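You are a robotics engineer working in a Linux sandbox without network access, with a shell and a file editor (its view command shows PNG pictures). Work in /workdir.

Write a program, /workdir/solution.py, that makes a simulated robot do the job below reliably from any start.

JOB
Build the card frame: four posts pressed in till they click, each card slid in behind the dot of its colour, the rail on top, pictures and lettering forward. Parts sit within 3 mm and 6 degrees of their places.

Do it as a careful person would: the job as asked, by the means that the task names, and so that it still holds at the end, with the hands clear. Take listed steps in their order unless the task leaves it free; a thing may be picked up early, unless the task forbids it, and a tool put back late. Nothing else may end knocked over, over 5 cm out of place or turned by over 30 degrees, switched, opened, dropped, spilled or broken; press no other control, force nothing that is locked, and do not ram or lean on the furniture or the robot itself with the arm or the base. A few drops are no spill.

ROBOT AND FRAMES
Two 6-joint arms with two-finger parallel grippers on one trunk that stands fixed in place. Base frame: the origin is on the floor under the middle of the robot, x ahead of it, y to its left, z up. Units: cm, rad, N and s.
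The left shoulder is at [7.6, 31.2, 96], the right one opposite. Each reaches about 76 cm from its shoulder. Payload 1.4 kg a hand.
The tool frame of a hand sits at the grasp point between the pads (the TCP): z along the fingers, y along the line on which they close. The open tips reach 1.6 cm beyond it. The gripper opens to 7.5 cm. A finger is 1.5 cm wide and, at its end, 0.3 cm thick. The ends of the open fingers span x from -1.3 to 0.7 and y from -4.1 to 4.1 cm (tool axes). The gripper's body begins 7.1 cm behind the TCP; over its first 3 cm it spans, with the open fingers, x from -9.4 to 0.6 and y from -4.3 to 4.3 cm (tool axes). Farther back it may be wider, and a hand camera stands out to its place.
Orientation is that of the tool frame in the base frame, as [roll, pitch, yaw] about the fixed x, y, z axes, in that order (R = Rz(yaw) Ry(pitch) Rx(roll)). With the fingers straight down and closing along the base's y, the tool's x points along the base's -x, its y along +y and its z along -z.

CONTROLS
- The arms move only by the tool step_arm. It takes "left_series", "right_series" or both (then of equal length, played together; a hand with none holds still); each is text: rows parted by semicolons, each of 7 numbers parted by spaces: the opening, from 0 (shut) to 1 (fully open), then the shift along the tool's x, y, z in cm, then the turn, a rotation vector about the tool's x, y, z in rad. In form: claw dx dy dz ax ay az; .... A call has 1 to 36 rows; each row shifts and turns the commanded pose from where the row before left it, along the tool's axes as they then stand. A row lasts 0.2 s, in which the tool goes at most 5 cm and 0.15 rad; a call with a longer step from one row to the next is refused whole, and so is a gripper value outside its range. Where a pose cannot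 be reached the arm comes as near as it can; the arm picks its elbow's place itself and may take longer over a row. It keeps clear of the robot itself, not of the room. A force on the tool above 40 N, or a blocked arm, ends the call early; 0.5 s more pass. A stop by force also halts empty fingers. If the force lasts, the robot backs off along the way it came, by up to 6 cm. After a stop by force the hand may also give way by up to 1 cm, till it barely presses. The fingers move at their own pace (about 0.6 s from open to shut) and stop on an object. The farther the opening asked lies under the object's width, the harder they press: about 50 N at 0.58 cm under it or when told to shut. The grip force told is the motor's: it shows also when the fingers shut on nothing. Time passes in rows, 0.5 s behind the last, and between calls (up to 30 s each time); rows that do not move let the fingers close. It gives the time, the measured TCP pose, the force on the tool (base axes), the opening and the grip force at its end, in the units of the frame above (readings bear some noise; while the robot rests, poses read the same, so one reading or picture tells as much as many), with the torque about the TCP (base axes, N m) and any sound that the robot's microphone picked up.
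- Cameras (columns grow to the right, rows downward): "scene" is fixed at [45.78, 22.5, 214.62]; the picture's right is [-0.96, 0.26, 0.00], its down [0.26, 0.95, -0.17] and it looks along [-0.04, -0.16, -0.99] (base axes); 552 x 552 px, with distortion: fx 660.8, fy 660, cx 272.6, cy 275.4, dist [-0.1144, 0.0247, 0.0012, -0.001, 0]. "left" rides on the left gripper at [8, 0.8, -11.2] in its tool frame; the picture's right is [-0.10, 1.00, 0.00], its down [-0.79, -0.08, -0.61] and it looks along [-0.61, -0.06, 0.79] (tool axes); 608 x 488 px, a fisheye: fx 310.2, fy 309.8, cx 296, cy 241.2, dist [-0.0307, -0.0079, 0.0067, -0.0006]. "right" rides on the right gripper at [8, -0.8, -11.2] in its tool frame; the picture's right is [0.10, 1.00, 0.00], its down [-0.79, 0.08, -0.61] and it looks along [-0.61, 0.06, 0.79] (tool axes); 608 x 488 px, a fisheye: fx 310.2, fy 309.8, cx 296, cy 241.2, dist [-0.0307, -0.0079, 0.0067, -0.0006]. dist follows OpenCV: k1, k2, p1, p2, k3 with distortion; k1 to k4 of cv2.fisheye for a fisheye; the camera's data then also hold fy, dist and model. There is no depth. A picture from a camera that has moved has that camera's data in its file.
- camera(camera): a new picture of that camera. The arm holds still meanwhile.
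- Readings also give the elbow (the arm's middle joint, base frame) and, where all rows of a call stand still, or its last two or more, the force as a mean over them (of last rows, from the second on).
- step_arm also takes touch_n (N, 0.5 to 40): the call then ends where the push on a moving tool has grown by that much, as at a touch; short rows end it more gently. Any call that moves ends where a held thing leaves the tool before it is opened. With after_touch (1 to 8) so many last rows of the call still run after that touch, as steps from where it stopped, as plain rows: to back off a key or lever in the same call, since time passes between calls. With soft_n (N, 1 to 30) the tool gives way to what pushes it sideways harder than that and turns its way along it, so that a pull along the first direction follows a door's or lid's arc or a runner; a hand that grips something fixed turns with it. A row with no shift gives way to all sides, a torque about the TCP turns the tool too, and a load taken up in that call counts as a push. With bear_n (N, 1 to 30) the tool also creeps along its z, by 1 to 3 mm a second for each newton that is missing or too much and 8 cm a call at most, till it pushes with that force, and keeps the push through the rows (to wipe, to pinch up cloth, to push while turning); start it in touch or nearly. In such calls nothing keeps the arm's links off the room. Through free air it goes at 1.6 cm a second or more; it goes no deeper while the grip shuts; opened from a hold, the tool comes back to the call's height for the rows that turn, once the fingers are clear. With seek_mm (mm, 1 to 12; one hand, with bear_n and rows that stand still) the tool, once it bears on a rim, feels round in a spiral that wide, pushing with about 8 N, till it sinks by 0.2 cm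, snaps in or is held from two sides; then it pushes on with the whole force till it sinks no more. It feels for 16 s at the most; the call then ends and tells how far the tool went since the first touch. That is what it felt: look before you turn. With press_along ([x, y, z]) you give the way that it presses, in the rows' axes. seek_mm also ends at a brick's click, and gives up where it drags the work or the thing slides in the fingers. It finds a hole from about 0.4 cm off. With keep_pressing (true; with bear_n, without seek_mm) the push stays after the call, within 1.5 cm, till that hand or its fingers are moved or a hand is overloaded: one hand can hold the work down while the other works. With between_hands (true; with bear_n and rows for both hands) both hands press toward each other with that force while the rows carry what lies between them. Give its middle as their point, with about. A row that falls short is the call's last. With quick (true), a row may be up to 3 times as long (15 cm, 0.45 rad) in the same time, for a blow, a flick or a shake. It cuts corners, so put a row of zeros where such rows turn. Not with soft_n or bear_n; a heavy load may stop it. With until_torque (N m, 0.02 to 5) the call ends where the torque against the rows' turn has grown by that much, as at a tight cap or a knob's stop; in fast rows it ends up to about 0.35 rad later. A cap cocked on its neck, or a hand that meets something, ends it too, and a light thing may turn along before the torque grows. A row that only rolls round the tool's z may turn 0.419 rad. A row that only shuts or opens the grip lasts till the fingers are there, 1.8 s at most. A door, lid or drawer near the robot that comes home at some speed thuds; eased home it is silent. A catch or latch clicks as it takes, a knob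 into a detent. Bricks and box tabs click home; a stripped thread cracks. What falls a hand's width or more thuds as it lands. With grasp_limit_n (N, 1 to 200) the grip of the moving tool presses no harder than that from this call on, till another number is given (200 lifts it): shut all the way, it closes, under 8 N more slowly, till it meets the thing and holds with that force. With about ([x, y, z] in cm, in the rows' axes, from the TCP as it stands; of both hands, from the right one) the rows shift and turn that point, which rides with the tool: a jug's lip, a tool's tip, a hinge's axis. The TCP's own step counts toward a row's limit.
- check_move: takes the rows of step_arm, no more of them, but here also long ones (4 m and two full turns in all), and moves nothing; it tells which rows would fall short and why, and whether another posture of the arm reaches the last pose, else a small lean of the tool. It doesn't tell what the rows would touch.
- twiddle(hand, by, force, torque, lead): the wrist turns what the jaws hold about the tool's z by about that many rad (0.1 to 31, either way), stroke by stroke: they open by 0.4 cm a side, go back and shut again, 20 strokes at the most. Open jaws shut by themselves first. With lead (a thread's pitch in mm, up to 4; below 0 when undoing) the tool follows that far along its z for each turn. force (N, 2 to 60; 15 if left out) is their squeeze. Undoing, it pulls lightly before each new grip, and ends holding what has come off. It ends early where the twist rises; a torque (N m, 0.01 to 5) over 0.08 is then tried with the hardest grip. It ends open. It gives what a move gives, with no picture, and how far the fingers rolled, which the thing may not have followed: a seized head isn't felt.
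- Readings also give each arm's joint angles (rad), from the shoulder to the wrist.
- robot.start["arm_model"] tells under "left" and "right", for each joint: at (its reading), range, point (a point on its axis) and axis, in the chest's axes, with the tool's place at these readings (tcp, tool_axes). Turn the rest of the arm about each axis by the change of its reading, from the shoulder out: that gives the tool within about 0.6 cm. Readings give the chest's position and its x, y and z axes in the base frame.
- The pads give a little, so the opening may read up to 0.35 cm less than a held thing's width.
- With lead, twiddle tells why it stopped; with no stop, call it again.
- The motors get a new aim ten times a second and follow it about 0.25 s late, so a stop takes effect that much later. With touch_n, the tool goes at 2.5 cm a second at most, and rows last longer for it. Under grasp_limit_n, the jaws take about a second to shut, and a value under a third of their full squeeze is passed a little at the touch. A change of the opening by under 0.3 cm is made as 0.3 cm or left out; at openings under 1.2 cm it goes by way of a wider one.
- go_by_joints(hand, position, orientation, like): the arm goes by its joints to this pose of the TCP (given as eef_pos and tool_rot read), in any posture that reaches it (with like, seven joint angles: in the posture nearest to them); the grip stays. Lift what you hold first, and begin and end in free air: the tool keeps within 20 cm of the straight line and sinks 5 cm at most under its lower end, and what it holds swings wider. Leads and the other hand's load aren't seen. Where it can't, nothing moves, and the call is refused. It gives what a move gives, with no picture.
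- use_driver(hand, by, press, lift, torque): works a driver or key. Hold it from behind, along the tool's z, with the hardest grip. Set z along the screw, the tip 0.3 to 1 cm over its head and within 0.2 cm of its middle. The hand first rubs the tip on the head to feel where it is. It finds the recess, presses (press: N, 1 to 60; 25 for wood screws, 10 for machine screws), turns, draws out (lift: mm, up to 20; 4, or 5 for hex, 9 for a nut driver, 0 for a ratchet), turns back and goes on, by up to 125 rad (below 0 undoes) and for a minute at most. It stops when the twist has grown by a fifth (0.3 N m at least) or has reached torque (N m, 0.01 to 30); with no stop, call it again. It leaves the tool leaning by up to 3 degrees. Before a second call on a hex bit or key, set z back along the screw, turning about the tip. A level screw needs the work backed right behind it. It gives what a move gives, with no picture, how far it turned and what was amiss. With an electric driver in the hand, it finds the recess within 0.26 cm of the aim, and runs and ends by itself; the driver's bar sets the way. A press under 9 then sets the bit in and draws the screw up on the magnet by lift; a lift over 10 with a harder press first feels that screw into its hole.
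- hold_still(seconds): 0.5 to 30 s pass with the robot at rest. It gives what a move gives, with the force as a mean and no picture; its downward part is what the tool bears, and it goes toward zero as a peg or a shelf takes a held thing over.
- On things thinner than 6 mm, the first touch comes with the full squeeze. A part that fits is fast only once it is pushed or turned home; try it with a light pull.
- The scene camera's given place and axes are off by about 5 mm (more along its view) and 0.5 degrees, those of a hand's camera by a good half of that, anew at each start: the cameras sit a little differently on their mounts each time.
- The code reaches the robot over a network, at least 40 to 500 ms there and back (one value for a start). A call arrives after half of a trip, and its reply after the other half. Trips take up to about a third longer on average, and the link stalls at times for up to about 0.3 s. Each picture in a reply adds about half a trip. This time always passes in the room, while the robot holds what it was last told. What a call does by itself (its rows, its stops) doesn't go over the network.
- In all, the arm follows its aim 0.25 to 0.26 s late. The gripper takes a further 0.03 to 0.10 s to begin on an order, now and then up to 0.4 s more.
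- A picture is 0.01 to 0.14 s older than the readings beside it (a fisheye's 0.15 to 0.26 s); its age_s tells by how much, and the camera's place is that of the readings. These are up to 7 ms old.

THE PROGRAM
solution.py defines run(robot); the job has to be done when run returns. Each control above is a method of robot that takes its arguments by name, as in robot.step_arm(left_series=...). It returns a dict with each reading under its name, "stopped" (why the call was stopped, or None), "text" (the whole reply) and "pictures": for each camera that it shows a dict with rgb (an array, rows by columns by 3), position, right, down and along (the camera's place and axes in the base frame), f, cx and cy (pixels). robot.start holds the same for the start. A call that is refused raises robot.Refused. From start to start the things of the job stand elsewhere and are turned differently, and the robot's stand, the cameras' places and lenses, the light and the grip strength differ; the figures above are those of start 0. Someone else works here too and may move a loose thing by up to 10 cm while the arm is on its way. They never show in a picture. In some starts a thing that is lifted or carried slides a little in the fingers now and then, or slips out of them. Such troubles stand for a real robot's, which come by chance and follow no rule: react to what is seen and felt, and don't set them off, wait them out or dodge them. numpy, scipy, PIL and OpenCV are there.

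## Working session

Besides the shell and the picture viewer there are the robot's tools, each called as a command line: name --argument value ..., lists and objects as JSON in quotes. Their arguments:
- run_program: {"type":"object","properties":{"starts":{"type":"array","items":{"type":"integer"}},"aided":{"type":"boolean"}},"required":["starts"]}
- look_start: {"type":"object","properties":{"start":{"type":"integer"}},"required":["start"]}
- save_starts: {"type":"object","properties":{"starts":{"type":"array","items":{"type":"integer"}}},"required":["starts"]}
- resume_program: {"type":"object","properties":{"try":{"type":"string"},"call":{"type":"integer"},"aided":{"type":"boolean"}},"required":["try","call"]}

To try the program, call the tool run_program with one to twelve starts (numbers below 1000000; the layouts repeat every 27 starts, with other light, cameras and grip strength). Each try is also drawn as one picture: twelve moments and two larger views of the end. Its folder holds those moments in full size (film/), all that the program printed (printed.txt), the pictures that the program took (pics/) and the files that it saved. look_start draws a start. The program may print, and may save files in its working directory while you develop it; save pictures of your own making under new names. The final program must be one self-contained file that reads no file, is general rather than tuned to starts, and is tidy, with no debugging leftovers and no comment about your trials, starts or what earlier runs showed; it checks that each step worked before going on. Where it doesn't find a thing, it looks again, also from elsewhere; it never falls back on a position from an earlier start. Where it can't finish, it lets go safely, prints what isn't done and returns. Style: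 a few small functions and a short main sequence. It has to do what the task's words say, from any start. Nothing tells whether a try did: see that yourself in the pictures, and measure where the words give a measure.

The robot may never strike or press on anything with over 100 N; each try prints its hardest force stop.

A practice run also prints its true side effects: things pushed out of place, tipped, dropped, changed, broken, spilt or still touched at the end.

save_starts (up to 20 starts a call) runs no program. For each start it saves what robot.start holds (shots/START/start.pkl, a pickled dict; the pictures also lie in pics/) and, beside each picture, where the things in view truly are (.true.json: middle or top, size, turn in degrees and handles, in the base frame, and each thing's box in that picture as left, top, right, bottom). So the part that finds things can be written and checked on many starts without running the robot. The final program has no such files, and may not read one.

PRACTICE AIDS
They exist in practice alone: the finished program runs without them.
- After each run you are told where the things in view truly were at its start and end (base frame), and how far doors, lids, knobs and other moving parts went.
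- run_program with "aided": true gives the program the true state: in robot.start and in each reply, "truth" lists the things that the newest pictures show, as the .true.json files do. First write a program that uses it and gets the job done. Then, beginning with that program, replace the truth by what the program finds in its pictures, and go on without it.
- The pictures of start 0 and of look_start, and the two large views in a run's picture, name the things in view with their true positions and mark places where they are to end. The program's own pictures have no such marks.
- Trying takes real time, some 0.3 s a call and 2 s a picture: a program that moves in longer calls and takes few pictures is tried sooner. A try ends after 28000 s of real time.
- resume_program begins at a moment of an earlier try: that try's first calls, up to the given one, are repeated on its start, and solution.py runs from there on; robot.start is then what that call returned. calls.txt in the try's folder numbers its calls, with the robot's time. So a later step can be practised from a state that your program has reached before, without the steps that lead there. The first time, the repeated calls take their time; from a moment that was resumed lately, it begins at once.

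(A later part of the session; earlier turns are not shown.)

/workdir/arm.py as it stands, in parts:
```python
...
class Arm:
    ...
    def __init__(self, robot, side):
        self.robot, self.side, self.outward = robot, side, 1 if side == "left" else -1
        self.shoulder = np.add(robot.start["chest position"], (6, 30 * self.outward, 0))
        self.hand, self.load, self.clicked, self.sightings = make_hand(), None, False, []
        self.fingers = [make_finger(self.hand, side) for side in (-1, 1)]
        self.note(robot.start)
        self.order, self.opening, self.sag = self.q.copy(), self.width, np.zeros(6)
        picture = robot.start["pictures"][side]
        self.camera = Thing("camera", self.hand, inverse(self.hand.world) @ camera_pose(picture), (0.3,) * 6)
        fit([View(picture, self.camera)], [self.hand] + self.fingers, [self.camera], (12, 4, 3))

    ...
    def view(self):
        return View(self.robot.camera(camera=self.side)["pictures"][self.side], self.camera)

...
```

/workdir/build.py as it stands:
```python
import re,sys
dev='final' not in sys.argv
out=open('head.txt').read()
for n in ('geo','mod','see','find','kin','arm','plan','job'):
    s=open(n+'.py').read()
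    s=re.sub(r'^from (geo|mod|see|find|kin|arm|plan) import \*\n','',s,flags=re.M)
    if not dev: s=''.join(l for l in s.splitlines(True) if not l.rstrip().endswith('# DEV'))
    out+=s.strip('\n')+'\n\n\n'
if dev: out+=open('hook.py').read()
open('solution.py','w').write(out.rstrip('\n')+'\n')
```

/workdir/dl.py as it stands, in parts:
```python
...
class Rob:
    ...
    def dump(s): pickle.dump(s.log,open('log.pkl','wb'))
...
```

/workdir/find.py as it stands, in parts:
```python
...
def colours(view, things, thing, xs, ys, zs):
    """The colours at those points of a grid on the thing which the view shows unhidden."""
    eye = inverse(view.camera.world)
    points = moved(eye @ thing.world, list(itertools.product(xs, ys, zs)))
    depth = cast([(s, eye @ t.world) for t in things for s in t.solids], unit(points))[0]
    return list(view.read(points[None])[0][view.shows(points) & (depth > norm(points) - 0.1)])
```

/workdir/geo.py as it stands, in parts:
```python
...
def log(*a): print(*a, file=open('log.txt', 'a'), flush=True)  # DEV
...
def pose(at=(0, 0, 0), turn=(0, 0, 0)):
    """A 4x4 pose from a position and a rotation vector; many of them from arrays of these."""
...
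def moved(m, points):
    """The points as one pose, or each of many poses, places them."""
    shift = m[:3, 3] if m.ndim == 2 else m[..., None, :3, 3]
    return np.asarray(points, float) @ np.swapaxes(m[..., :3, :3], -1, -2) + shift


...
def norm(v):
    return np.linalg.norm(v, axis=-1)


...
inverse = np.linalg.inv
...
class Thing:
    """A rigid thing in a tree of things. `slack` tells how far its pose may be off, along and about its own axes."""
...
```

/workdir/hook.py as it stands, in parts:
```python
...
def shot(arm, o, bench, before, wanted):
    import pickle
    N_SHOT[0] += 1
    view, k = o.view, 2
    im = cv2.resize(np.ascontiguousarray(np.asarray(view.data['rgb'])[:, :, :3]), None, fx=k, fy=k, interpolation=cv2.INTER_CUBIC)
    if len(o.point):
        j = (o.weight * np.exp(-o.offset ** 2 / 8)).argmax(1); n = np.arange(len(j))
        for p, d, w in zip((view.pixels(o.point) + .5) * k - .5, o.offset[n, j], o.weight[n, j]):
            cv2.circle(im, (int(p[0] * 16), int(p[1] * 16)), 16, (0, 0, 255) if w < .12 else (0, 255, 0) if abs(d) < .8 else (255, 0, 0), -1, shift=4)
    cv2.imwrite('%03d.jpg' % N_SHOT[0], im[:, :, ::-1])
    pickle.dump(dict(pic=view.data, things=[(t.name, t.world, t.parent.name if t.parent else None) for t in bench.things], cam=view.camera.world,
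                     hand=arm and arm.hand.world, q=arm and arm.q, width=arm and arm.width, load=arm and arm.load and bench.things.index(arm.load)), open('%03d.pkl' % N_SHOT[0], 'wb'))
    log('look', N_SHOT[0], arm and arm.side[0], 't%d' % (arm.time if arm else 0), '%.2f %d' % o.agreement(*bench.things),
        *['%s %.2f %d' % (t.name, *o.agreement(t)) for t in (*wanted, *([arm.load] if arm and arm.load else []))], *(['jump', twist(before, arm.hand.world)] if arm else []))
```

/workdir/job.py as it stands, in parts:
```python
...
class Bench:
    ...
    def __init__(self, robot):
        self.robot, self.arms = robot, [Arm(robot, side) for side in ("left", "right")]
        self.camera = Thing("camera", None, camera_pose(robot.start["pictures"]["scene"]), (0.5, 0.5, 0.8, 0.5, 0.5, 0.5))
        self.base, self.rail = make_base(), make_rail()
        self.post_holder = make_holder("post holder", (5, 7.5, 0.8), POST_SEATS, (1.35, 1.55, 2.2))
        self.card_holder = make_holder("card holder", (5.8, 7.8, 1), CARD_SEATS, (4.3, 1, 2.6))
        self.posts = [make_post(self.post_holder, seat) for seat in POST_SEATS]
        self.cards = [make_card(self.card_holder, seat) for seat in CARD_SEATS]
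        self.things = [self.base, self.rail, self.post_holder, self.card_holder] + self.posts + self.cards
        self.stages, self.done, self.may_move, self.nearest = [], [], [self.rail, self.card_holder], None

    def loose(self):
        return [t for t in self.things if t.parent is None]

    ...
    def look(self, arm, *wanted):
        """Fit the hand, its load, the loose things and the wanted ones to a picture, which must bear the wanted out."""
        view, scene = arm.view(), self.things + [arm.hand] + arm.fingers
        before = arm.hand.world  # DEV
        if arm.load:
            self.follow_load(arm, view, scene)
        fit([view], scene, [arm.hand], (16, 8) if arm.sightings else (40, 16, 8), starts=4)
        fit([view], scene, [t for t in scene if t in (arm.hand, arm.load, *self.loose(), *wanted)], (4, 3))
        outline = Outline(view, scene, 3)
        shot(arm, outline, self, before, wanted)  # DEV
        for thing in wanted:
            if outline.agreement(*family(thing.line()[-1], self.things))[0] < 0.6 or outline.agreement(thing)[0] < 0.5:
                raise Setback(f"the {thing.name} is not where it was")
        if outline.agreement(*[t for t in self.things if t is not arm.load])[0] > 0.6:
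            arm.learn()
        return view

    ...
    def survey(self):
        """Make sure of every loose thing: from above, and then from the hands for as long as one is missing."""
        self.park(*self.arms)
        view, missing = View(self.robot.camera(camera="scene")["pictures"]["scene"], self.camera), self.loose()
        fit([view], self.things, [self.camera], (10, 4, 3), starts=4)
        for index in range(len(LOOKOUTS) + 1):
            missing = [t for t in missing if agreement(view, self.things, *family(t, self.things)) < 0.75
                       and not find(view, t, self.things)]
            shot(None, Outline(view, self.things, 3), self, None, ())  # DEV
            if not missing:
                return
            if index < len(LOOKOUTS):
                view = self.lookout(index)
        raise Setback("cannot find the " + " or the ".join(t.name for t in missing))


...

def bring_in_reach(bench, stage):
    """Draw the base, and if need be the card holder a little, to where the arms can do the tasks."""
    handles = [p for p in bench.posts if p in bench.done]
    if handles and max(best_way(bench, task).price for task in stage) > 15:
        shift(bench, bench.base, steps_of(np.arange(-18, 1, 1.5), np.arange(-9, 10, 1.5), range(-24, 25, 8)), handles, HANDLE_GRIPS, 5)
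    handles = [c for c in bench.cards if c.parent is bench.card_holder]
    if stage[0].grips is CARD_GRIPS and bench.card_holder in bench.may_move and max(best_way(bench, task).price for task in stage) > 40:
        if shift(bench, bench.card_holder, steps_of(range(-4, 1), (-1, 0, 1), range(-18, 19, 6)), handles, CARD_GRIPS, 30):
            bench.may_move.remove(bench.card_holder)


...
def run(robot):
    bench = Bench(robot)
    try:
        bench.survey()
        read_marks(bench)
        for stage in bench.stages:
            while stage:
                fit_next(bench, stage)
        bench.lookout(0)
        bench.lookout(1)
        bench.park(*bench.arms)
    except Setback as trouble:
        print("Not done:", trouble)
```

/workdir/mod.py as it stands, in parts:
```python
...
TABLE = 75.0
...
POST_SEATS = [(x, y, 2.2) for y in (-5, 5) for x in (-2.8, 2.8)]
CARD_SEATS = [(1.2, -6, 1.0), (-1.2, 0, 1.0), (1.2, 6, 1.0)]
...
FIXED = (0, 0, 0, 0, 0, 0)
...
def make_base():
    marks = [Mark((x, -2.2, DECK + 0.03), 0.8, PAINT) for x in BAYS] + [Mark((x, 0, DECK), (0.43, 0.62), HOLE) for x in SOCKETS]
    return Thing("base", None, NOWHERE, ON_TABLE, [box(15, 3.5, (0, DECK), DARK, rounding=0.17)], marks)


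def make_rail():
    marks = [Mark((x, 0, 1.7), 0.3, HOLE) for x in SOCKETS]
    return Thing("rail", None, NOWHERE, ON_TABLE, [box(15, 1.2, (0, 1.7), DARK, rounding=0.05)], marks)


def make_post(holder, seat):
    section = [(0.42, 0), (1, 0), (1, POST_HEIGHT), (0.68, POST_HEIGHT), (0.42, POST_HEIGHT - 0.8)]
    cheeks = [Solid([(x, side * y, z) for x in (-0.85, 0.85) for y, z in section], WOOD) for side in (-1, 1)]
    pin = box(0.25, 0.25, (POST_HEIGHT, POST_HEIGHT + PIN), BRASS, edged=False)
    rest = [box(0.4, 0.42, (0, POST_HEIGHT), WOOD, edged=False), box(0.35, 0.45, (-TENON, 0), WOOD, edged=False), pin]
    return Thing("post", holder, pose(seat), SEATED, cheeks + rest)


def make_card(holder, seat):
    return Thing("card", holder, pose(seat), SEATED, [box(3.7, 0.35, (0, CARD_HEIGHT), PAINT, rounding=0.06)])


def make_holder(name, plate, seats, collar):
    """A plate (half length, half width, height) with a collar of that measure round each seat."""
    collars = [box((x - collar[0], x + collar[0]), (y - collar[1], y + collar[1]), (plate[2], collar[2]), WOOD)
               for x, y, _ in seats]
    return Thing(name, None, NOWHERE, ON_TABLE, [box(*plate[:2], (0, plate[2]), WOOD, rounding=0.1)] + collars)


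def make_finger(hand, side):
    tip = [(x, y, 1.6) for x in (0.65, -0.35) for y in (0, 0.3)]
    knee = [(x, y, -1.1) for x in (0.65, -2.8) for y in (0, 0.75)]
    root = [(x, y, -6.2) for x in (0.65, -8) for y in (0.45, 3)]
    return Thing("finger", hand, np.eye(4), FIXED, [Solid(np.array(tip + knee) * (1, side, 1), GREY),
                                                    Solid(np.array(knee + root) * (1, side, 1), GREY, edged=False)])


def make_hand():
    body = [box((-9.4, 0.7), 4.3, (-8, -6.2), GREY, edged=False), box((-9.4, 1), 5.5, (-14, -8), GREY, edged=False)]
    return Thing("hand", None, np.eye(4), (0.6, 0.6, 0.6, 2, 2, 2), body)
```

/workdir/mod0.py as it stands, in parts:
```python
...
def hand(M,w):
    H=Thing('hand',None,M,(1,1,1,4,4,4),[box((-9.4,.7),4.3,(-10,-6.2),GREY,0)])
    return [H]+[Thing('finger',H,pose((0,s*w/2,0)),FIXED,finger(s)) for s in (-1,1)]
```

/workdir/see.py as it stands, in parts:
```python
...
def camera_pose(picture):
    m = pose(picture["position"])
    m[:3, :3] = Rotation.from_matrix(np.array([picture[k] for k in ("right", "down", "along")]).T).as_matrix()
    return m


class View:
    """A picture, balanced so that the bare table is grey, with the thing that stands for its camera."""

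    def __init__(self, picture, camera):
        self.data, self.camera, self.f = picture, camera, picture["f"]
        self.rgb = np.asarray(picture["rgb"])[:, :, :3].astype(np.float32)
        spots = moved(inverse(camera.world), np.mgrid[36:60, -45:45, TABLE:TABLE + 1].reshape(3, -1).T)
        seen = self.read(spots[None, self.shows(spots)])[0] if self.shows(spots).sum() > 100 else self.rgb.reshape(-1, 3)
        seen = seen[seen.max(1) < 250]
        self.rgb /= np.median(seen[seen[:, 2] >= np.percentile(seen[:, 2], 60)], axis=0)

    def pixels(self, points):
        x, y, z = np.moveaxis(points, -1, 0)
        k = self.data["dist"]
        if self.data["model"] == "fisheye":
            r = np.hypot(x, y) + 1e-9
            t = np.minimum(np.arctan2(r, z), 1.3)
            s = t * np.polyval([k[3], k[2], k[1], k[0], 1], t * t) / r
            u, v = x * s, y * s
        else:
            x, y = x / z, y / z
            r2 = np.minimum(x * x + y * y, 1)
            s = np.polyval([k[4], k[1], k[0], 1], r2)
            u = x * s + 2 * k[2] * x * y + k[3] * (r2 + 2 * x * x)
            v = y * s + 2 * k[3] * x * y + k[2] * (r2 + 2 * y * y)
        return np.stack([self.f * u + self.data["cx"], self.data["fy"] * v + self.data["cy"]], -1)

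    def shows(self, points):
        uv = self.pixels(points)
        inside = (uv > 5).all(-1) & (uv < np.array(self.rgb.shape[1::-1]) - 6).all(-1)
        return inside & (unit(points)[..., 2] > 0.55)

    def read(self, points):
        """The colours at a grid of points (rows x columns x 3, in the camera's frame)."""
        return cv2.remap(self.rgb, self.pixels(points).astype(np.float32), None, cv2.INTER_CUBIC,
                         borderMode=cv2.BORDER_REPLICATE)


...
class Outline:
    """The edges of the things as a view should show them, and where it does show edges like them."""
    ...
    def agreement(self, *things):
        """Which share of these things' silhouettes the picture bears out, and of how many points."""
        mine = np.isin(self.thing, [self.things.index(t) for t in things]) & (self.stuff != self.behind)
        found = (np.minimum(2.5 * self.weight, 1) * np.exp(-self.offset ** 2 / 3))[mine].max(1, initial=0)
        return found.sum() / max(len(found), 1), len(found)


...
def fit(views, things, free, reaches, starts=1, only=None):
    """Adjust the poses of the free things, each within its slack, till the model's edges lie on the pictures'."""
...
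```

View /workdir/runs/015_start2/031.jpg

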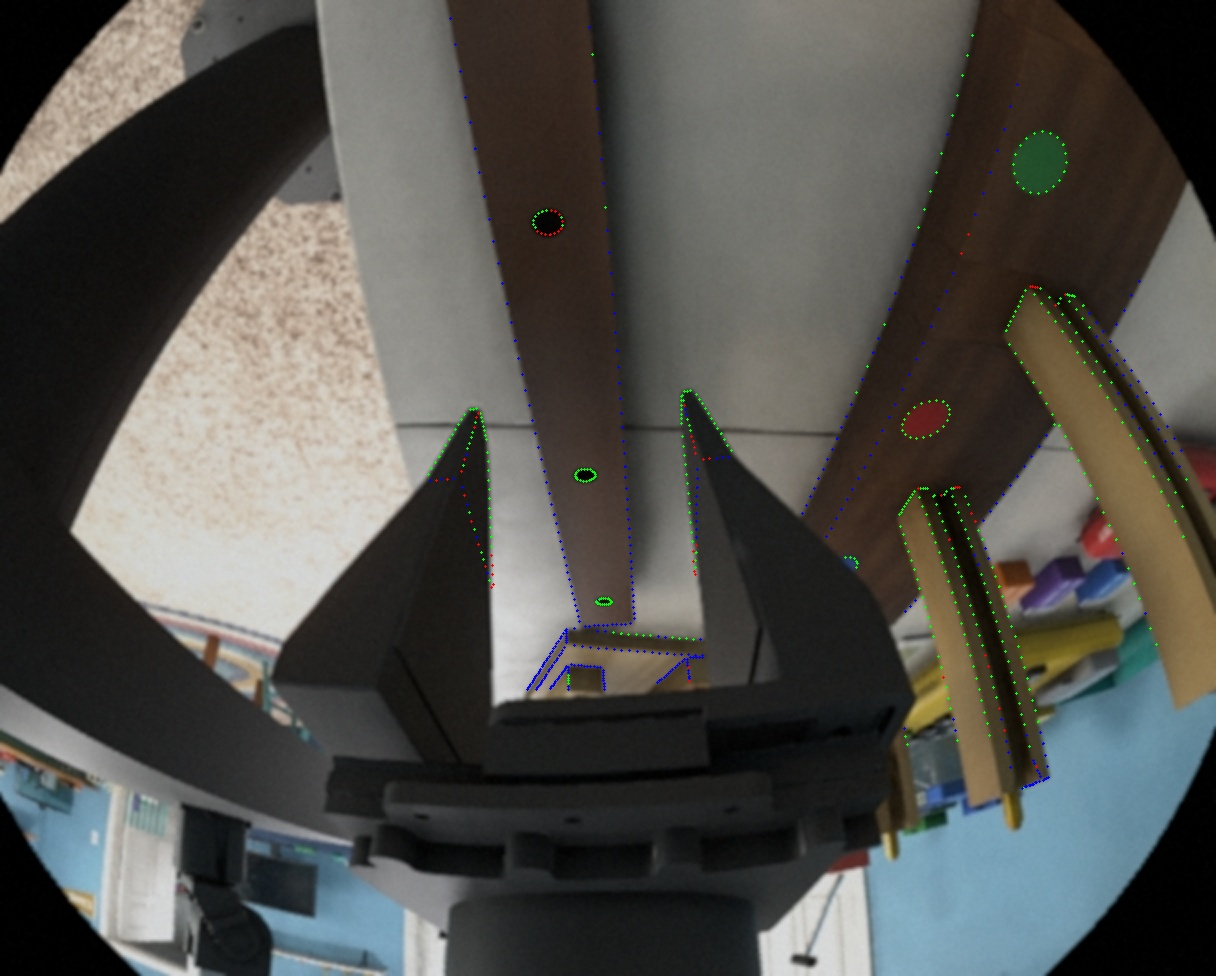

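View /workdir/runs/015_start5/011.jpg

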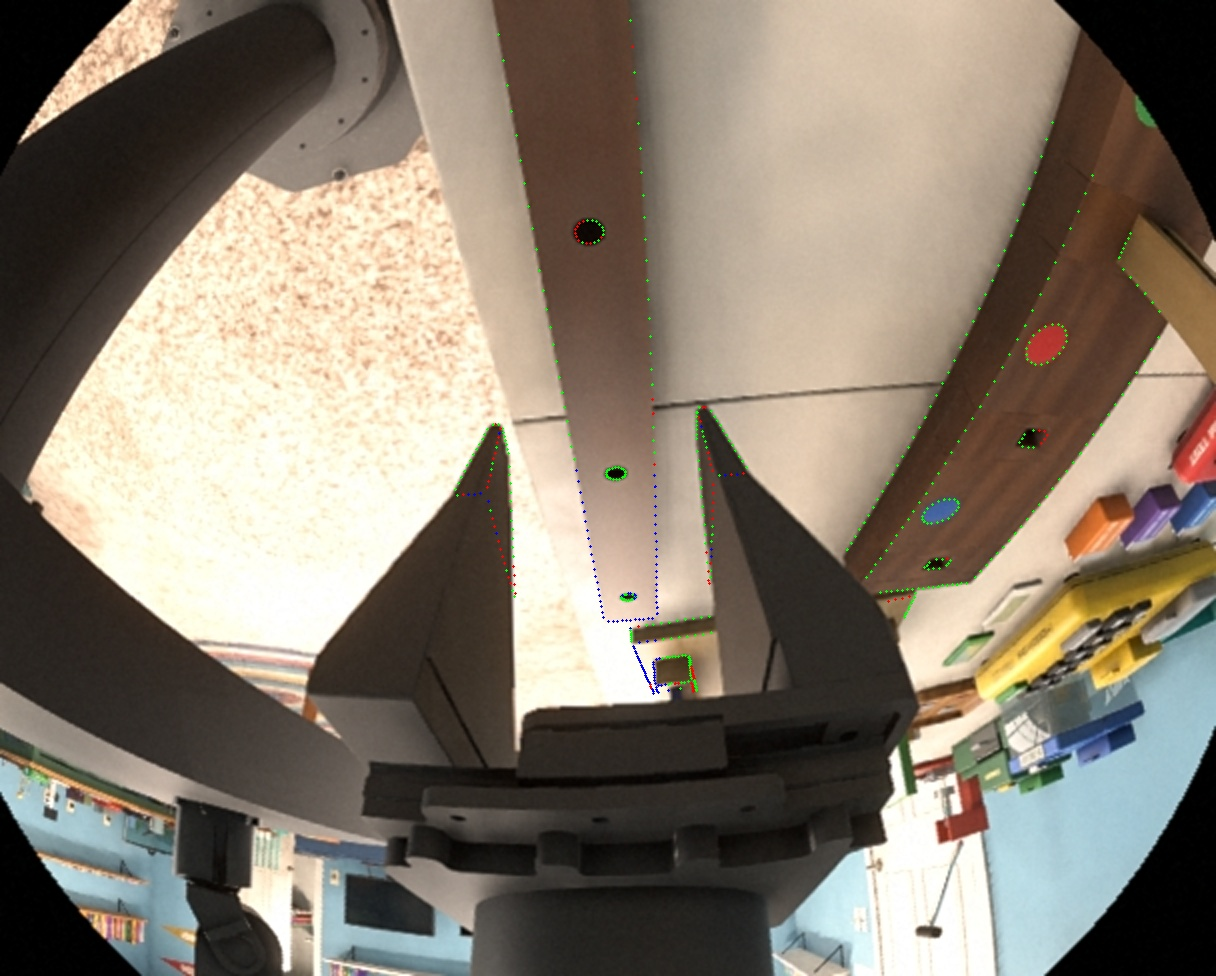

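```bash
cd /workdir && cat > ld.py <<'E'
import pickle,sys
from job import *
import geo
def load(path):
    d=pickle.load(open(path,'rb'))
    class B: pass
    b=B()
    b.base,b.rail=make_base(),make_rail()
    b.post_holder = make_holder("post holder", (5, 7.5, 0.8), POST_SEATS, (1.35, 1.55, 2.2))
    b.card_holder = make_holder("card holder", (5.8, 7.8, 1), CARD_SEATS, (4.3, 1, 2.6))
    b.posts = [make_post(b.post_holder, seat) for seat in POST_SEATS]
    b.cards = [make_card(b.card_holder, seat) for seat in CARD_SEATS]
    b.things = [b.base, b.rail, b.post_holder, b.card_holder] + b.posts + b.cards
    b.hand=make_hand(); b.fingers=[make_finger(b.hand,s) for s in (-1,1)]
    b.scene=list(b.things)
    if d['hand'] is not None:
        b.hand.world=d['hand']
        for f,s in zip(b.fingers,(-1,1)): f.local=pose((0,s*d['width']/2,0))
        b.scene+= [b.hand]+b.fingers
    by={t.name:t for t in b.things[:4]}; by['hand']=b.hand; by[None]=None
    for t,(n,w,p) in zip(b.things,d['things']):
        t.parent=by[p]; t.world=w
    b.camera=Thing('camera',b.hand if d['hand'] is not None else None,np.eye(4),(0.3,)*6); b.camera.world=d['cam']
    b.view=View(d['pic'],b.camera); b.d=d
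    b.load=b.things[d['load']] if d.get('load') is not None else None
    return b
def draw(b,name,o=None):
    o=o or Outline(b.view,b.scene,3)
    view,k=o.view,2
    im = cv2.resize(np.ascontiguousarray(np.asarray(view.data['rgb'])[:, :, :3]), None, fx=k, fy=k, interpolation=cv2.INTER_CUBIC)
    j = (o.weight * np.exp(-o.offset ** 2 / 8)).argmax(1); n = np.arange(len(j))
    for p, d, w in zip((view.pixels(o.point) + .5) * k - .5, o.offset[n, j], o.weight[n, j]):
        cv2.circle(im, (int(p[0] * 16), int(p[1] * 16)), 16, (0, 0, 255) if w < .12 else (0, 255, 0) if abs(d) < .8 else (255, 0, 0), -1, shift=4)
    cv2.imwrite(name, im[:, :, ::-1])
E
cat > t26.py <<'E'
from ld import *
for p in ['runs/015_start2/031.pkl','runs/015_start5/011.pkl','runs/015_start2/030.pkl','runs/015_start2/027.pkl']:
    b=load(p); v=b.view
    raw=np.asarray(v.data['rgb'])[:,:,:3].astype(float)
    print(p,'white',np.median((raw/np.maximum(v.rgb,1e-6)).reshape(-1,3),0))
    for x in range(-14,15,2):
        c=colours(v,b.scene,b.rail,[x],[0.7,-.7],[1.7])
        t=colours(v,b.scene,b.rail,[x],[2.5,-2.5],[0])
        if c:
            c=np.mean(c,0); r,g,bb=np.log(c+.03)
            print(x,c,'hue %.0f sat %.2f'%(np.degrees(np.arctan2(bb-g,r-g)),np.hypot(bb-g,r-g)),np.array(t).ravel())
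E
python3 t26.py
```

```text
runs/015_start2/031.pkl white [102.94  94.08  71.7 ]
-8 [0.5  0.42 0.47] hue 31 sat 0.19 [0.93 1.02 1.3  1.21 1.33 1.69]
-6 [0.48 0.4  0.42] hue 17 sat 0.17 [0.89 1.   1.28 1.24 1.36 1.7 ]
-4 [0.46 0.39 0.41] hue 15 sat 0.17 [0.89 1.01 1.26 1.24 1.35 1.68]
-2 [0.47 0.39 0.43] hue 28 sat 0.20 [0.86 0.95 1.19 1.29 1.42 1.77]
0 [0.5  0.45 0.53] hue 57 sat 0.19 [0.82 0.89 1.1  1.26 1.36 1.7 ]
2 [0.57 0.51 0.61] hue 57 sat 0.19 [0.81 0.89 1.09 1.24 1.34 1.69]
4 [0.66 0.59 0.7 ] hue 59 sat 0.19 [0.84 0.91 1.14 1.29 1.42 1.8 ]
6 [0.72 0.65 0.8 ] hue 64 sat 0.22 [0.92 1.01 1.25 1.38 1.5  1.92]
8 [0.79 0.72 0.85] hue 62 sat 0.19 [0.97 1.05 1.31 1.49 1.63 2.1 ]
10 [0.84 0.78 0.93] hue 67 sat 0.19 [1.05 1.14 1.44 1.56 1.68 2.17]
12 [0.86 0.79 0.94] hue 63 sat 0.19 [1.17 1.26 1.62 1.61 1.74 2.23]
14 [0.87 0.79 0.94] hue 61 sat 0.19 [1.29 1.39 1.77 1.7  1.84 2.35]
runs/015_start5/011.pkl white [197.35 177.31 158.42]
-8 [0.44 0.35 0.3 ] hue -31 sat 0.26 [0.79 0.81 0.81 0.89 0.91 0.91]
-6 [0.44 0.34 0.29] hue -32 sat 0.27 [0.82 0.84 0.85 0.95 0.96 0.95]
-4 [0.45 0.36 0.31] hue -35 sat 0.24 [0.84 0.86 0.87 1.02 1.02 1.  ]
-2 [0.49 0.42 0.38] hue -28 sat 0.17 [0.86 0.89 0.89 1.02 1.01 0.98]
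0 [0.58 0.51 0.49] hue -21 sat 0.13 [0.85 0.87 0.87 1.05 1.04 1.01]
2 [0.69 0.62 0.61] hue -8 sat 0.10 [0.88 0.9  0.9  1.09 1.09 1.05]
4 [0.8  0.75 0.73] hue -17 sat 0.07 [0.92 0.93 0.94 1.19 1.19 1.18]
6 [0.92 0.88 0.88] hue 2 sat 0.04 [0.97 0.99 1.   1.24 1.25 1.25]
8 [1.01 0.98 0.98] hue -1 sat 0.04 [1.01 1.03 1.04 1.29 1.32 1.35]
10 [1.1  1.06 1.07] hue 9 sat 0.04 [1.03 1.04 1.05 1.29 1.35 1.39]
12 [1.16 1.13 1.14] hue 13 sat 0.03 [1.06 1.08 1.09 1.29 1.4  1.46]
14 [1.22 1.21 1.22] hue 46 sat 0.02 [1.14 1.15 1.15 1.29 1.42 1.51]
runs/015_start2/030.pkl white [129.53 128.23 121.46]
-14 [0.42 0.31 0.27] hue -29 sat 0.32 [0.82 0.82 0.82 0.94 0.94 0.95]
-12 [0.43 0.33 0.29] hue -27 sat 0.26 [0.77 0.77 0.77 0.93 0.93 0.94]
-10 [0.41 0.31 0.27] hue -29 sat 0.28 [0.8  0.78 0.78 0.93 0.92 0.94]
-8 [0.43 0.33 0.29] hue -25 sat 0.27 [0.8  0.8  0.8  0.92 0.92 0.94]
-6 [0.41 0.32 0.28] hue -26 sat 0.27 [0.81 0.79 0.79 0.94 0.94 0.94]
-4 [0.41 0.32 0.28] hue -28 sat 0.26 [0.82 0.82 0.81 0.95 0.95 0.95]
-2 [0.4  0.31 0.26] hue -32 sat 0.28 [0.83 0.83 0.81]
0 [0.43 0.33 0.28] hue -30 sat 0.27 [0.81 0.79 0.78]
2 [0.46 0.35 0.32] hue -22 sat 0.28 [0.83 0.83 0.82]
runs/015_start2/027.pkl white [160.69 157.81 149.77]
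8 [0.47 0.38 0.34] hue -30 sat 0.23 [0.69 0.7  0.7 ]
10 [0.47 0.38 0.33] hue -31 sat 0.25 [0.69 0.71 0.71]
12 [0.48 0.39 0.34] hue -27 sat 0.24 [0.79 0.8  0.81]
14 [0.52 0.42 0.38] hue -24 sat 0.22 [0.84 0.85 0.86]
```

```bash
cd /workdir && cat > t27.py <<'E'
from ld import *
import glob
for p in sorted(glob.glob('runs/015_start2/*.pkl'))[1::2]+sorted(glob.glob('runs/015_start5/*.pkl'))[1:]:
    b=load(p); v=b.view
    raw=np.asarray(v.data['rgb'])[:,:,:3].astype(np.float32)
    w=np.median((raw/np.maximum(v.rgb,1e-6)).reshape(-1,3),0)
    v.rgb=raw
    T=Thing('t',None,np.eye(4),FIXED)
    c=np.array(colours(v,b.scene,T,np.arange(34,52,1.),np.arange(-40,55,1.),[75]))
    print(p[-7:],w,len(c),np.percentile(c,[25,50,75],axis=0).ravel(), 'hand',raw[440:470,280:330].mean((0,1)))
E
python3 t27.py
```

```text
002.pkl [119.24 118.11 111.63] 707 [103.13 102.69  97.45 110.93 110.92 106.3  119.22 118.93 112.79] hand [43.18 44.41 43.3 ]
004.pkl [125.33 124.95 117.61] 308 [107.22 108.39 104.   116.65 118.32 113.93 126.83 127.56 121.31] hand [46.97 47.23 46.76]
006.pkl [115.13 115.41 109.86] 266 [100.83 101.69  97.76 109.95 111.05 107.42 121.53 121.29 115.43] hand [42.13 42.29 41.75]
008.pkl [128.41 126.63 119.56] 276 [ 98.33  99.92  95.59 126.16 125.15 119.46 143.6  142.29 136.84] hand [18.22 20.88 21.88]
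010.pkl [156.55 153.39 146.07] 417 [127.21 124.33 118.85 145.7  144.22 138.03 181.39 179.72 174.37] hand [22.05 24.63 25.7 ]
012.pkl [123.26 124.02 118.87] 255 [111.16 113.16 110.07 119.32 122.05 118.61 129.2  131.16 125.91] hand [43.91 44.06 43.45]
014.pkl [123.56 121.18 114.44] 345 [102.52 101.97  96.41 122.03 120.25 114.33 134.29 131.31 124.44] hand [19.2  21.69 22.58]
016.pkl [125.05 123.89 116.76] 280 [104.87 105.12 100.29 127.16 125.89 119.24 137.87 135.02 128.07] hand [20.99 23.44 24.35]
018.pkl [119.39 118.06 111.44] 707 [103.88 104.79  99.65 112.94 112.8  108.01 121.42 120.95 115.11] hand [38.18 39.3  38.4 ]
020.pkl [123.49 121.95 115.35] 618 [109.77 111.42 106.57 119.99 120.44 115.6  128.08 127.15 120.91] hand [37.1  38.1  37.15]
022.pkl [134.81 132.83 124.2 ] 212 [119.16 116.22 108.02 130.92 129.74 122.01 140.19 137.57 131.29] hand [43.55 44.24 43.12]
024.pkl [115.35 116.06 111.24] 273 [108.59 110.67 105.24 113.61 115.47 111.35 122.23 124.45 119.84] hand [37.04 37.21 36.65]
026.pkl [117.44 118.2  113.49] 260 [111.22 113.1  108.88 117.68 119.4  115.73 126.07 128.24 123.4 ] hand [35.54 35.5  34.73]
028.pkl [139.19 137.26 130.92] 147 [127.06 126.47 120.43 138.42 137.31 131.72 153.45 152.43 146.77] hand [17.29 19.38 19.42]
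030.pkl [129.53 128.23 121.46] 665 [118.56 117.   110.49 124.67 125.77 120.34 129.78 129.46 123.98] hand [49.15 50.37 49.35]
002.pkl [208.09 188.68 165.8 ] 1034 [186.1  172.37 153.58 198.13 181.23 160.75 216.24 195.72 172.46] hand [54.83 51.69 47.62]
003.pkl [208.32 198.54 180.84] 1071 [188.72 182.74 167.68 201.35 192.9  176.61 217.74 205.08 185.09] hand [69.26 67.66 63.93]
004.pkl [193.64 175.01 153.56] 616 [173.17 161.21 144.07 181.43 167.57 149.88 199.53 179.83 158.76] hand [55.43 50.55 45.71]
005.pkl [182.15 165.85 145.36] 625 [165.54 154.01 137.63 174.28 160.42 143.2  190.04 171.64 150.7 ] hand [52.69 47.61 42.9 ]
006.pkl [195.13 177.24 156.  ] 628 [177.26 165.11 148.25 186.97 172.22 153.54 204.1  184.79 161.84] hand [56.41 50.96 46.12]
007.pkl [204.77 184.8  162.02] 120 [161.41 142.69 124.71 176.59 157.31 137.14 191.5  172.38 152.27] hand [52.3  47.18 42.57]
008.pkl [204.42 183.9  162.32] 133 [174.15 155.7  137.02 186.3  166.55 145.67 199.32 180.43 158.98] hand [54.53 49.25 44.29]
009.pkl [205.94 186.3  164.65] 96 [159.34 143.13 123.25 179.68 159.99 140.04 195.44 175.01 153.87] hand [54.08 49.16 44.3 ]
010.pkl [210.72 189.74 167.34] 891 [186.52 173.63 155.08 196.82 180.59 160.39 211.14 191.17 168.92] hand [57.76 53.98 49.44]
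011.pkl [197.35 177.31 158.42] 270 [179.89 163.91 146.64 203.67 184.72 163.46 217.87 196.7  173.98] hand [33.06 31.27 28.24]
```

```bash
cd /workdir && python3 - <<'E'
s=open('see.py').read()
a=s.index('class View:'); b=s.index('    def pixels')
s=s[:a]+'''class View:
    """A picture, with the thing that stands for its camera, and with its colours divided by those of `white`."""

    def __init__(self, picture, camera, white=1):
        self.data, self.camera, self.f = picture, camera, picture["f"]
        self.rgb = np.asarray(picture["rgb"])[:, :, :3].astype(np.float32) / np.float32(white)

    def table_colour(self):
        spots = moved(inverse(self.camera.world), np.mgrid[30:56, -60:60, TABLE:TABLE + 1].reshape(3, -1).T)
        seen = self.read(spots[None, self.shows(spots)])[0] if self.shows(spots).sum() > 100 else self.rgb.reshape(-1, 3)
        seen = seen[seen.max(1) <= max(250, np.median(seen.max(1)))]
        return np.median(seen[seen[:, 2] >= np.percentile(seen[:, 2], 60)], axis=0)

'''+s[b:]
s=s.replace('''        return found.sum() / max(len(found), 1), len(found)''','''        share = norm(self.point[mine]) ** -1.5
        return found @ share / (share.sum() + 1e-9), len(found)''')
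open('see.py','w').write(s)
s=open('arm.py').read()
s=s.replace('''        fit([View(picture, self.camera)], [self.hand]''','''        self.white = View(picture, self.camera).table_colour()
        fit([View(picture, self.camera, self.white)], [self.hand]''')
s=s.replace('''["pictures"][self.side], self.camera)''','''["pictures"][self.side], self.camera, self.white)''')
open('arm.py','w').write(s)
s=open('job.py').read()
s=s.replace('''        self.base, self.rail = make_base(), make_rail()
''','''        self.white = View(robot.start["pictures"]["scene"], self.camera).table_colour()
        self.base, self.rail = make_base(), make_rail()
''')
s=s.replace('''["pictures"]["scene"], self.camera), self.loose()''','''["pictures"]["scene"], self.camera, self.white), self.loose()''')
s=s.replace('''    bench = Bench(robot)
    try:
        bench.survey()
        read_marks(bench)
''','''    bench = Bench(robot)
    try:
        bench.survey()
        read_marks(bench)
''')
s=s.replace('''    bring_in_reach(bench, stage)
    ways''','''    keep(bench)  # DEV
    bring_in_reach(bench, stage)
    keep(bench)  # DEV
    ways''')
open('job.py','w').write(s)
s=open('hook.py').read()
s=s.replace("dict(pic=view.data,","dict(pic=view.data, white=arm.white if arm else bench.white,")
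s+='''

def keep(bench):
    import pickle
    robot = bench.robot
    for o in (bench, *bench.arms): o.robot = None
    name = 'state_%d.pkl' % max(a.time for a in bench.arms)
    class P(pickle.Pickler):
        def persistent_id(self, o):
            for k, v in globals().items():
                if v is o and (isinstance(v, (Grips, type)) and getattr(v, '__module__', '') == __name__): return k
    P(open(name, 'wb')).dump(bench)
    for o in (bench, *bench.arms): o.robot = robot
    log('KEEP', name)


RESUME = None
if RESUME:
    def Bench_resumed(robot):
        import pickle
        class U(pickle.Unpickler):
            def persistent_load(self, k): return CLASSES[k]
        bench = U(open(RESUME, 'rb')).load()
        for o in (bench, *bench.arms): o.robot = robot
        first = [True]
        survey = bench.survey
        def once():
            del bench.survey
        bench.survey = once
        return bench
    CLASSES = dict(globals())
    Bench = Bench_resumed
    read_marks = lambda bench: None
'''
open('hook.py','w').write(s)
s=open('build.py').read()
s=s.replace("if dev: out+=open('hook.py').read()","if dev: out+=open('hook.py').read().replace('RESUME = None','RESUME = %r'%next(('/workdir/'+a for a in sys.argv if a.endswith('.pkl')),None))")
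open('build.py','w').write(s)
s=open('ld.py').read()
s=s.replace("View(d['pic'],b.camera)","View(d['pic'],b.camera,d.get('white',WHITE))").replace("def load(path):","def load(path,WHITE=120):")
open('ld.py','w').write(s)
E
cat > t28.py <<'E'
from ld import *
for p,w in [('runs/015_start2/031.pkl',(119,118,111.6)),('runs/015_start5/011.pkl',(208,188.7,165.8))]:
    b=load(p,w); o=Outline(b.view,b.scene,3); print(o.agreement(b.rail),o.agreement(b.base))
for s in range(27):
    st=pickle.load(open(f'shots/{s}/start.pkl','rb'))
    out=[]
    for k,pic in st['pictures'].items():
        c=Thing('c',None,camera_pose(pic),FIXED); v=View(pic,c); w=v.table_colour()
        spots = moved(inverse(c.world), np.mgrid[30:56, -60:60, TABLE:TABLE + 1].reshape(3, -1).T)
        out.append('%s %3d %.2f %.2f n%4d'%(k,w[1],w[0]/w[1],w[2]/w[1],v.shows(spots).sum()))
    print(s,*out)
E
python3 t28.py; cat runs/015_start2/calls.txt | head -8
```

```text
(np.float64(0.8551388947284347), 156) (np.float64(0.9671851466319058), 100)
(np.float64(0.6038498958225995), 157) (np.float64(0.9593102323751609), 149)
0 scene 182 1.05 0.89 n3054 right 193 1.03 0.90 n2899 left 208 1.05 0.88 n2227
1 scene 183 1.09 0.91 n3120 right 165 1.10 0.90 n2188 left 185 1.06 0.90 n2051
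2 scene 185 1.01 0.96 n2870 right 205 0.99 0.97 n2943 left 136 1.01 0.96 n2065
3 scene 171 1.07 0.91 n3120 right 159 1.10 0.89 n2211 left 174 0.94 0.99 n2069
4 scene 162 1.05 0.92 n2668 right 145 1.04 0.96 n2322 left 168 0.97 0.99 n2827
5 scene 188 1.07 0.88 n3120 right 195 1.06 0.90 n2898 left 197 1.11 0.88 n2224
6 scene 174 1.06 0.90 n3120 right 142 1.09 0.88 n2897 left 155 1.00 0.91 n2229
7 scene 169 1.04 0.91 n3120 right 147 1.05 0.91 n2679 left 164 1.04 0.91 n2224
8 scene 156 1.07 0.91 n2838 right 175 1.07 0.92 n3110 left 195 1.00 0.94 n2659
9 scene 187 1.05 0.92 n2616 right 158 1.06 0.90 n2889 left 178 1.02 0.91 n2063
10 scene 152 1.09 0.86 n2576 right 164 1.06 0.87 n2214 left 189 1.19 0.81 n2603
11 scene 148 1.03 0.91 n3110 right 125 1.02 0.89 n2210 left 151 1.00 0.93 n2084
12 scene 191 1.03 0.94 n3023 right 201 1.07 0.91 n3099 left 174 1.08 0.91 n2822
13 scene 146 0.99 0.93 n2964 right 141 1.03 0.91 n2622 left 167 1.00 0.91 n2180
14 scene 204 1.04 0.92 n3031 right 169 1.06 0.93 n2227 left 191 1.05 0.91 n2073
15 scene 104 1.10 0.89 n3106 right 180 1.05 0.90 n2893 left 183 1.10 0.90 n3073
16 scene 175 0.97 0.93 n3024 right 167 1.04 0.89 n2859 left 161 1.02 0.90 n2068
17 scene 161 1.02 0.93 n3113 right 172 1.06 0.90 n2671 left 194 1.03 0.91 n2847
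18 scene 198 1.00 0.93 n2928 right 188 1.02 0.92 n3083 left 173 1.04 0.90 n2154
19 scene 182 1.10 0.89 n2849 right 182 1.08 0.90 n2901 left 184 1.11 0.88 n2062
20 scene 159 1.10 0.88 n3055 right 170 1.10 0.88 n2664 left 170 1.08 0.90 n2130
21 scene 130 1.05 0.86 n2756 right 138 1.03 0.87 n2404 left 165 1.04 0.89 n2999
22 scene 153 1.04 0.93 n3073 right 182 1.07 0.92 n2901 left 176 1.04 0.90 n2844
23 scene 177 1.11 0.86 n3053 right 173 1.14 0.88 n2893 left 165 1.07 0.91 n2060
24 scene 132 1.15 0.84 n2964 right 162 1.08 0.91 n2675 left 189 1.08 0.89 n2067
25 scene 161 1.09 0.91 n3120 right 179 1.08 0.90 n2874 left 183 1.02 0.95 n2066
26 scene 163 1.07 0.88 n2670 right 163 1.08 0.89 n2900 left 172 1.12 0.87 n2223
1 1.2 s step_arm
2 4.7 s step_arm
3 5.0 s camera
4 9.7 s step_arm
5 10.1 s camera
6 13.0 s step_arm
7 15.5 s step_arm
8 16.0 s camera
```

```bash
cd /workdir && sed -i 's/self.things))\[0\] < 0.6 or outline.agreement(thing)\[0\] < 0.5:/self.things))[0] < 0.5 or outline.agreement(thing)[0] < 0.45:/' job.py && python3 build.py && python3 -c "import solution"
```

```text
(no output)
```

run_program --starts '[2,5]' --aided true

```text
start 2: the program ran to its end; ended at 22 s after 11 calls; force stops 0; side effects: none; picture: runs/016_start2/film.png
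truly, at the start (base frame, cm): frame base middle [46.5, 6.4, 76.1], turned -87.0 degrees; prize card middle [46.2, -21.9, 81.1], turned -103.0 degrees; prize card middle [41.0, -18.2, 81.1], turned -103.0 degrees; prize card middle [34.6, -19.2, 81.1], turned -103.0 degrees; frame rail middle [34.1, 6.9, 75.8], turned -82.0 degrees; grooved post middle [38.0, 35.7, 82.4], turned -103.0 degrees; grooved post middle [47.7, 33.4, 82.4], turned -103.0 degrees; grooved post middle [36.7, 30.2, 82.4], turned -103.0 degrees; grooved post middle [46.4, 28.0, 82.4], turned -103.0 degrees; card holder middle [40.7, -19.4, 76.3], turned -103.0 degrees; post holder middle [42.2, 31.8, 76.1], turned -103.0 degrees; block battery middle [58.5, -8.5, 75.8], turned -90.0 degrees; plastic drawer tag middle [57.0, -18.0, 75.3], turned -90.0 degrees; battery tester test button middle [62.7, 1.0, 77.8], slid to -0.0 (shut 0.0, open 0.3); block battery middle [63.5, -8.5, 75.8], turned -90.0 degrees; tag printer clear button middle [62.4, -18.2, 78.8], slid to -0.0 (shut 0.0, open 0.3)
truly, at the end (base frame, cm): frame base middle [46.5, 6.4, 76.1], turned -87.0 degrees; prize card middle [46.2, -21.9, 81.1], turned -103.0 degrees; prize card middle [41.0, -18.2, 81.1], turned -103.0 degrees; prize card middle [34.6, -19.2, 81.1], turned -103.0 degrees; frame rail middle [34.1, 6.9, 75.8], turned -82.0 degrees; grooved post middle [38.0, 35.7, 82.4], turned -103.0 degrees; grooved post middle [47.7, 33.4, 82.4], turned -103.0 degrees; grooved post middle [36.7, 30.2, 82.4], turned -103.0 degrees; grooved post middle [46.4, 28.0, 82.4], turned -103.0 degrees; post holder middle [42.2, 31.8, 76.1], turned -103.0 degrees; cased trading card middle [61.0, 36.0, 75.3], turned -91.0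 degrees; cased trading card middle [61.0, 27.5, 75.3], turned -90.0 degrees; sponge middle [61.5, 48.0, 76.5]; colored pencil middle [64.0, 16.4, 83.3], turned 0.0 degrees; colored pencil middle [69.0, 16.5, 83.3], turned 0.0 degrees; pencil cup middle [66.5, 15.0, 79.0], turned 0.0 degrees
truly, parts that move: battery tester test button slides from 0 (shut) to 3 (open) mm: -0 at the start, -0 to -0 on the way, -0 at the end; tag printer clear button slides from 0 (shut) to 3 (open) mm: -0 at the start, -0 to -0 on the way, -0 at the end; tag printer print button slides from 0 (shut) to 3 (open) mm: -0 at the start, -0 to -0 on the way, -0 at the end
Not done: the post is not where it was

start 5: the program ran to its end; ended at 84 s after 44 calls; force stops 0; side effects: none; picture: runs/016_start5/film.png
truly, at the start (base frame, cm): frame base middle [52.2, -3.5, 76.1], turned -98.0 degrees; prize card middle [50.7, -28.6, 81.1], turned -83.0 degrees; prize card middle [44.4, -26.9, 81.1], turned -83.0 degrees; prize card middle [38.8, -30.0, 81.1], turned -83.0 degrees; frame rail middle [36.8, -3.8, 75.8], turned -92.0 degrees; grooved post middle [42.2, 25.0, 82.4], turned -78.0 degrees; grooved post middle [52.0, 27.1, 82.4], turned -78.0 degrees; grooved post middle [43.3, 19.5, 82.4], turned -78.0 degrees; grooved post middle [53.1, 21.6, 82.4], turned -78.0 degrees; card holder middle [44.6, -28.1, 76.3], turned -83.0 degrees; block battery middle [63.5, -18.5, 75.8], turned -90.0 degrees; plastic drawer tag middle [62.0, -28.0, 75.3], turned -90.0 degrees; battery tester test button middle [67.7, -9.0, 77.8], slid to -0.0 (shut 0.0, open 0.3); post holder middle [47.7, 23.3, 76.1], turned -78.0 degrees; block battery middle [68.5,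 -18.5, 75.8], turned -90.0 degrees; tag printer clear button middle [67.4, -28.2, 78.8], slid to -0.0 (shut 0.0, open 0.3)
truly, at the end (base frame, cm): frame base middle [52.2, -3.5, 76.1], turned -98.0 degrees; prize card middle [50.7, -28.6, 81.1], turned -83.0 degrees; prize card middle [44.4, -26.9, 81.1], turned -83.0 degrees; prize card middle [38.8, -30.0, 81.1], turned -83.0 degrees; frame rail middle [34.5, -4.4, 76.2], turned -90.0 degrees; grooved post middle [52.7, 0.6, 82.5], turned -98.0 degrees; grooved post middle [52.0, 27.1, 82.4], turned -78.0 degrees; grooved post middle [43.3, 19.5, 82.4], turned -78.0 degrees; grooved post middle [53.1, 21.6, 82.4], turned -78.0 degrees; card holder middle [44.6, -28.1, 76.3], turned -83.0 degrees; post holder middle [47.7, 23.3, 76.1], turned -78.0 degrees; block battery middle [63.5, -18.5, 75.8], turned -90.0 degrees; battery tester test button middle [67.7, -9.0, 77.8], slid to -0.0 (shut 0.0, open 0.3); colored pencil middle [69.0, 6.4, 83.3], turned 0.0 degrees; colored pencil middle [71.5, 2.1, 83.3], turned 0.0 degrees; block battery middle [68.5, -18.5, 75.8], turned -90.0 degrees
truly, parts that move: battery tester test button slides from 0 (shut) to 3 (open) mm: -0 at the start, -0 to -0 on the way, -0 at the end; tag printer clear button slides from 0 (shut) to 3 (open) mm: -0 at the start, -0 to -0 on the way, -0 at the end
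Not done: the left arm was stopped (stopped in row 4 (left hand): the held thing left the tool; the commanded pose is now the measured one)
```

```bash
cd /workdir && cat runs/016_start2/log.txt | cut -c1-220; echo; tail -n +34 runs/016_start5/log.txt
```

```text
find base [0.68 0.76 0.93 0.48 0.47 0.48 0.47 0.53 0.64]
find rail [0.68 0.99 0.99 0.6  0.6  0.56 0.56 0.68 0.68]
find post holder [0.68 0.86 0.86 0.4  0.4  0.06 0.08 0.17 0.22]
find card holder [0.68 0.6  0.86]
look 1 None t0 0.90 1436
look 2 l t10 0.88 1262 jump [-0.15 -0.16 -0.38  1.96  1.53  2.65]
look 3 r t15 0.85 1280 jump [-0.54 -1.39  0.34 -0.6   0.16 -0.26]
{('dot', 0): (98, array([0.26, 0.52, 0.31], dtype=float32)), ('rim', 0): (98, array([0.41, 0.55, 0.88], dtype=float32)), ('face', 0, -1): (98, array([0.78, 0.82, 0.86], dtype=float32)), ('face', 0, 1): (0, 0), ('dot', 1)
[[[0.   0.98 0.  ]
  [0.92 0.   0.  ]
  [0.   0.   0.94]]

 [[0.   0.   0.94]
  [0.9  0.   0.  ]
  [0.   0.81 0.  ]]]
KEEP state_15.pkl
KEEP state_15.pkl
TASK a post -4.2 left 0.0 [  -0.     -0.2     8.   -119.27  119.27   15.7 ] t 13.3
look 4 l t21 0.89 1057 post 0.00 0 jump [ 0.11 -0.94  0.32 -0.55  0.51  0.5 ]

home [0.08 0.02 0.24 0.08 0.02 0.24] [ 0.9 -1.4  0.2]
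press 12 [-0.   -0.21 -0.13 -0.   -0.21 -0.13] [ 0.5 -0.4  9.9]
TEXT ['heard: snap']
press 18 [-0.07 -0.32 -0.31 -0.07 -0.32 -0.31] [ 2.2 -1.  17.9]
look 9 l t59 0.95 493 post 0.96 93 jump [ 0.06  0.07 -0.08  0.13  0.    0.21]
placed [-0.    0.   -0.03 -0.22 -0.1   0.06]
KEEP state_59.pkl
shift base 224.22131121826328 27.473970215004584 [-15.   3.   8.] 86.53802573254494 [-7.5 -1.5  8. ]
look 10 l t65 0.92 821 jump [-0.17  0.06 -0.07 -0.39  0.14  0.21]
spots 674
ASIDE [37.03 45.   75.    0.    0.   88.7 ] 0.0 [  0.   0.   2.   0. 165.   0.]
look 11 l t70 0.72 384 rail 0.57 158 jump [ 0.04  0.21 -0.04  0.41 -0.07  0.02]
look 12 l t72 0.67 316 rail 0.52 159 jump [ 0.05  0.12 -0.04  0.01 -0.17  0.14]
miss [ 0.21  0.09  0.28  0.04 -0.03  0.13]
miss [ 0.09  0.02 -0.1  -0.1  -0.15  0.28]
width 2.31
look 13 l t79 0.75 324 rail 0.63 139 jump [-0.05 -0.12 -0.02 -0.02 -0.07 -0.22]
grasp off [ 0.03  0.01  0.15  0.28  0.01 -0.04]
TEXT ['stopped in row 4 (left hand): the held thing left the tool; the commanded pose is now the measured one']
```

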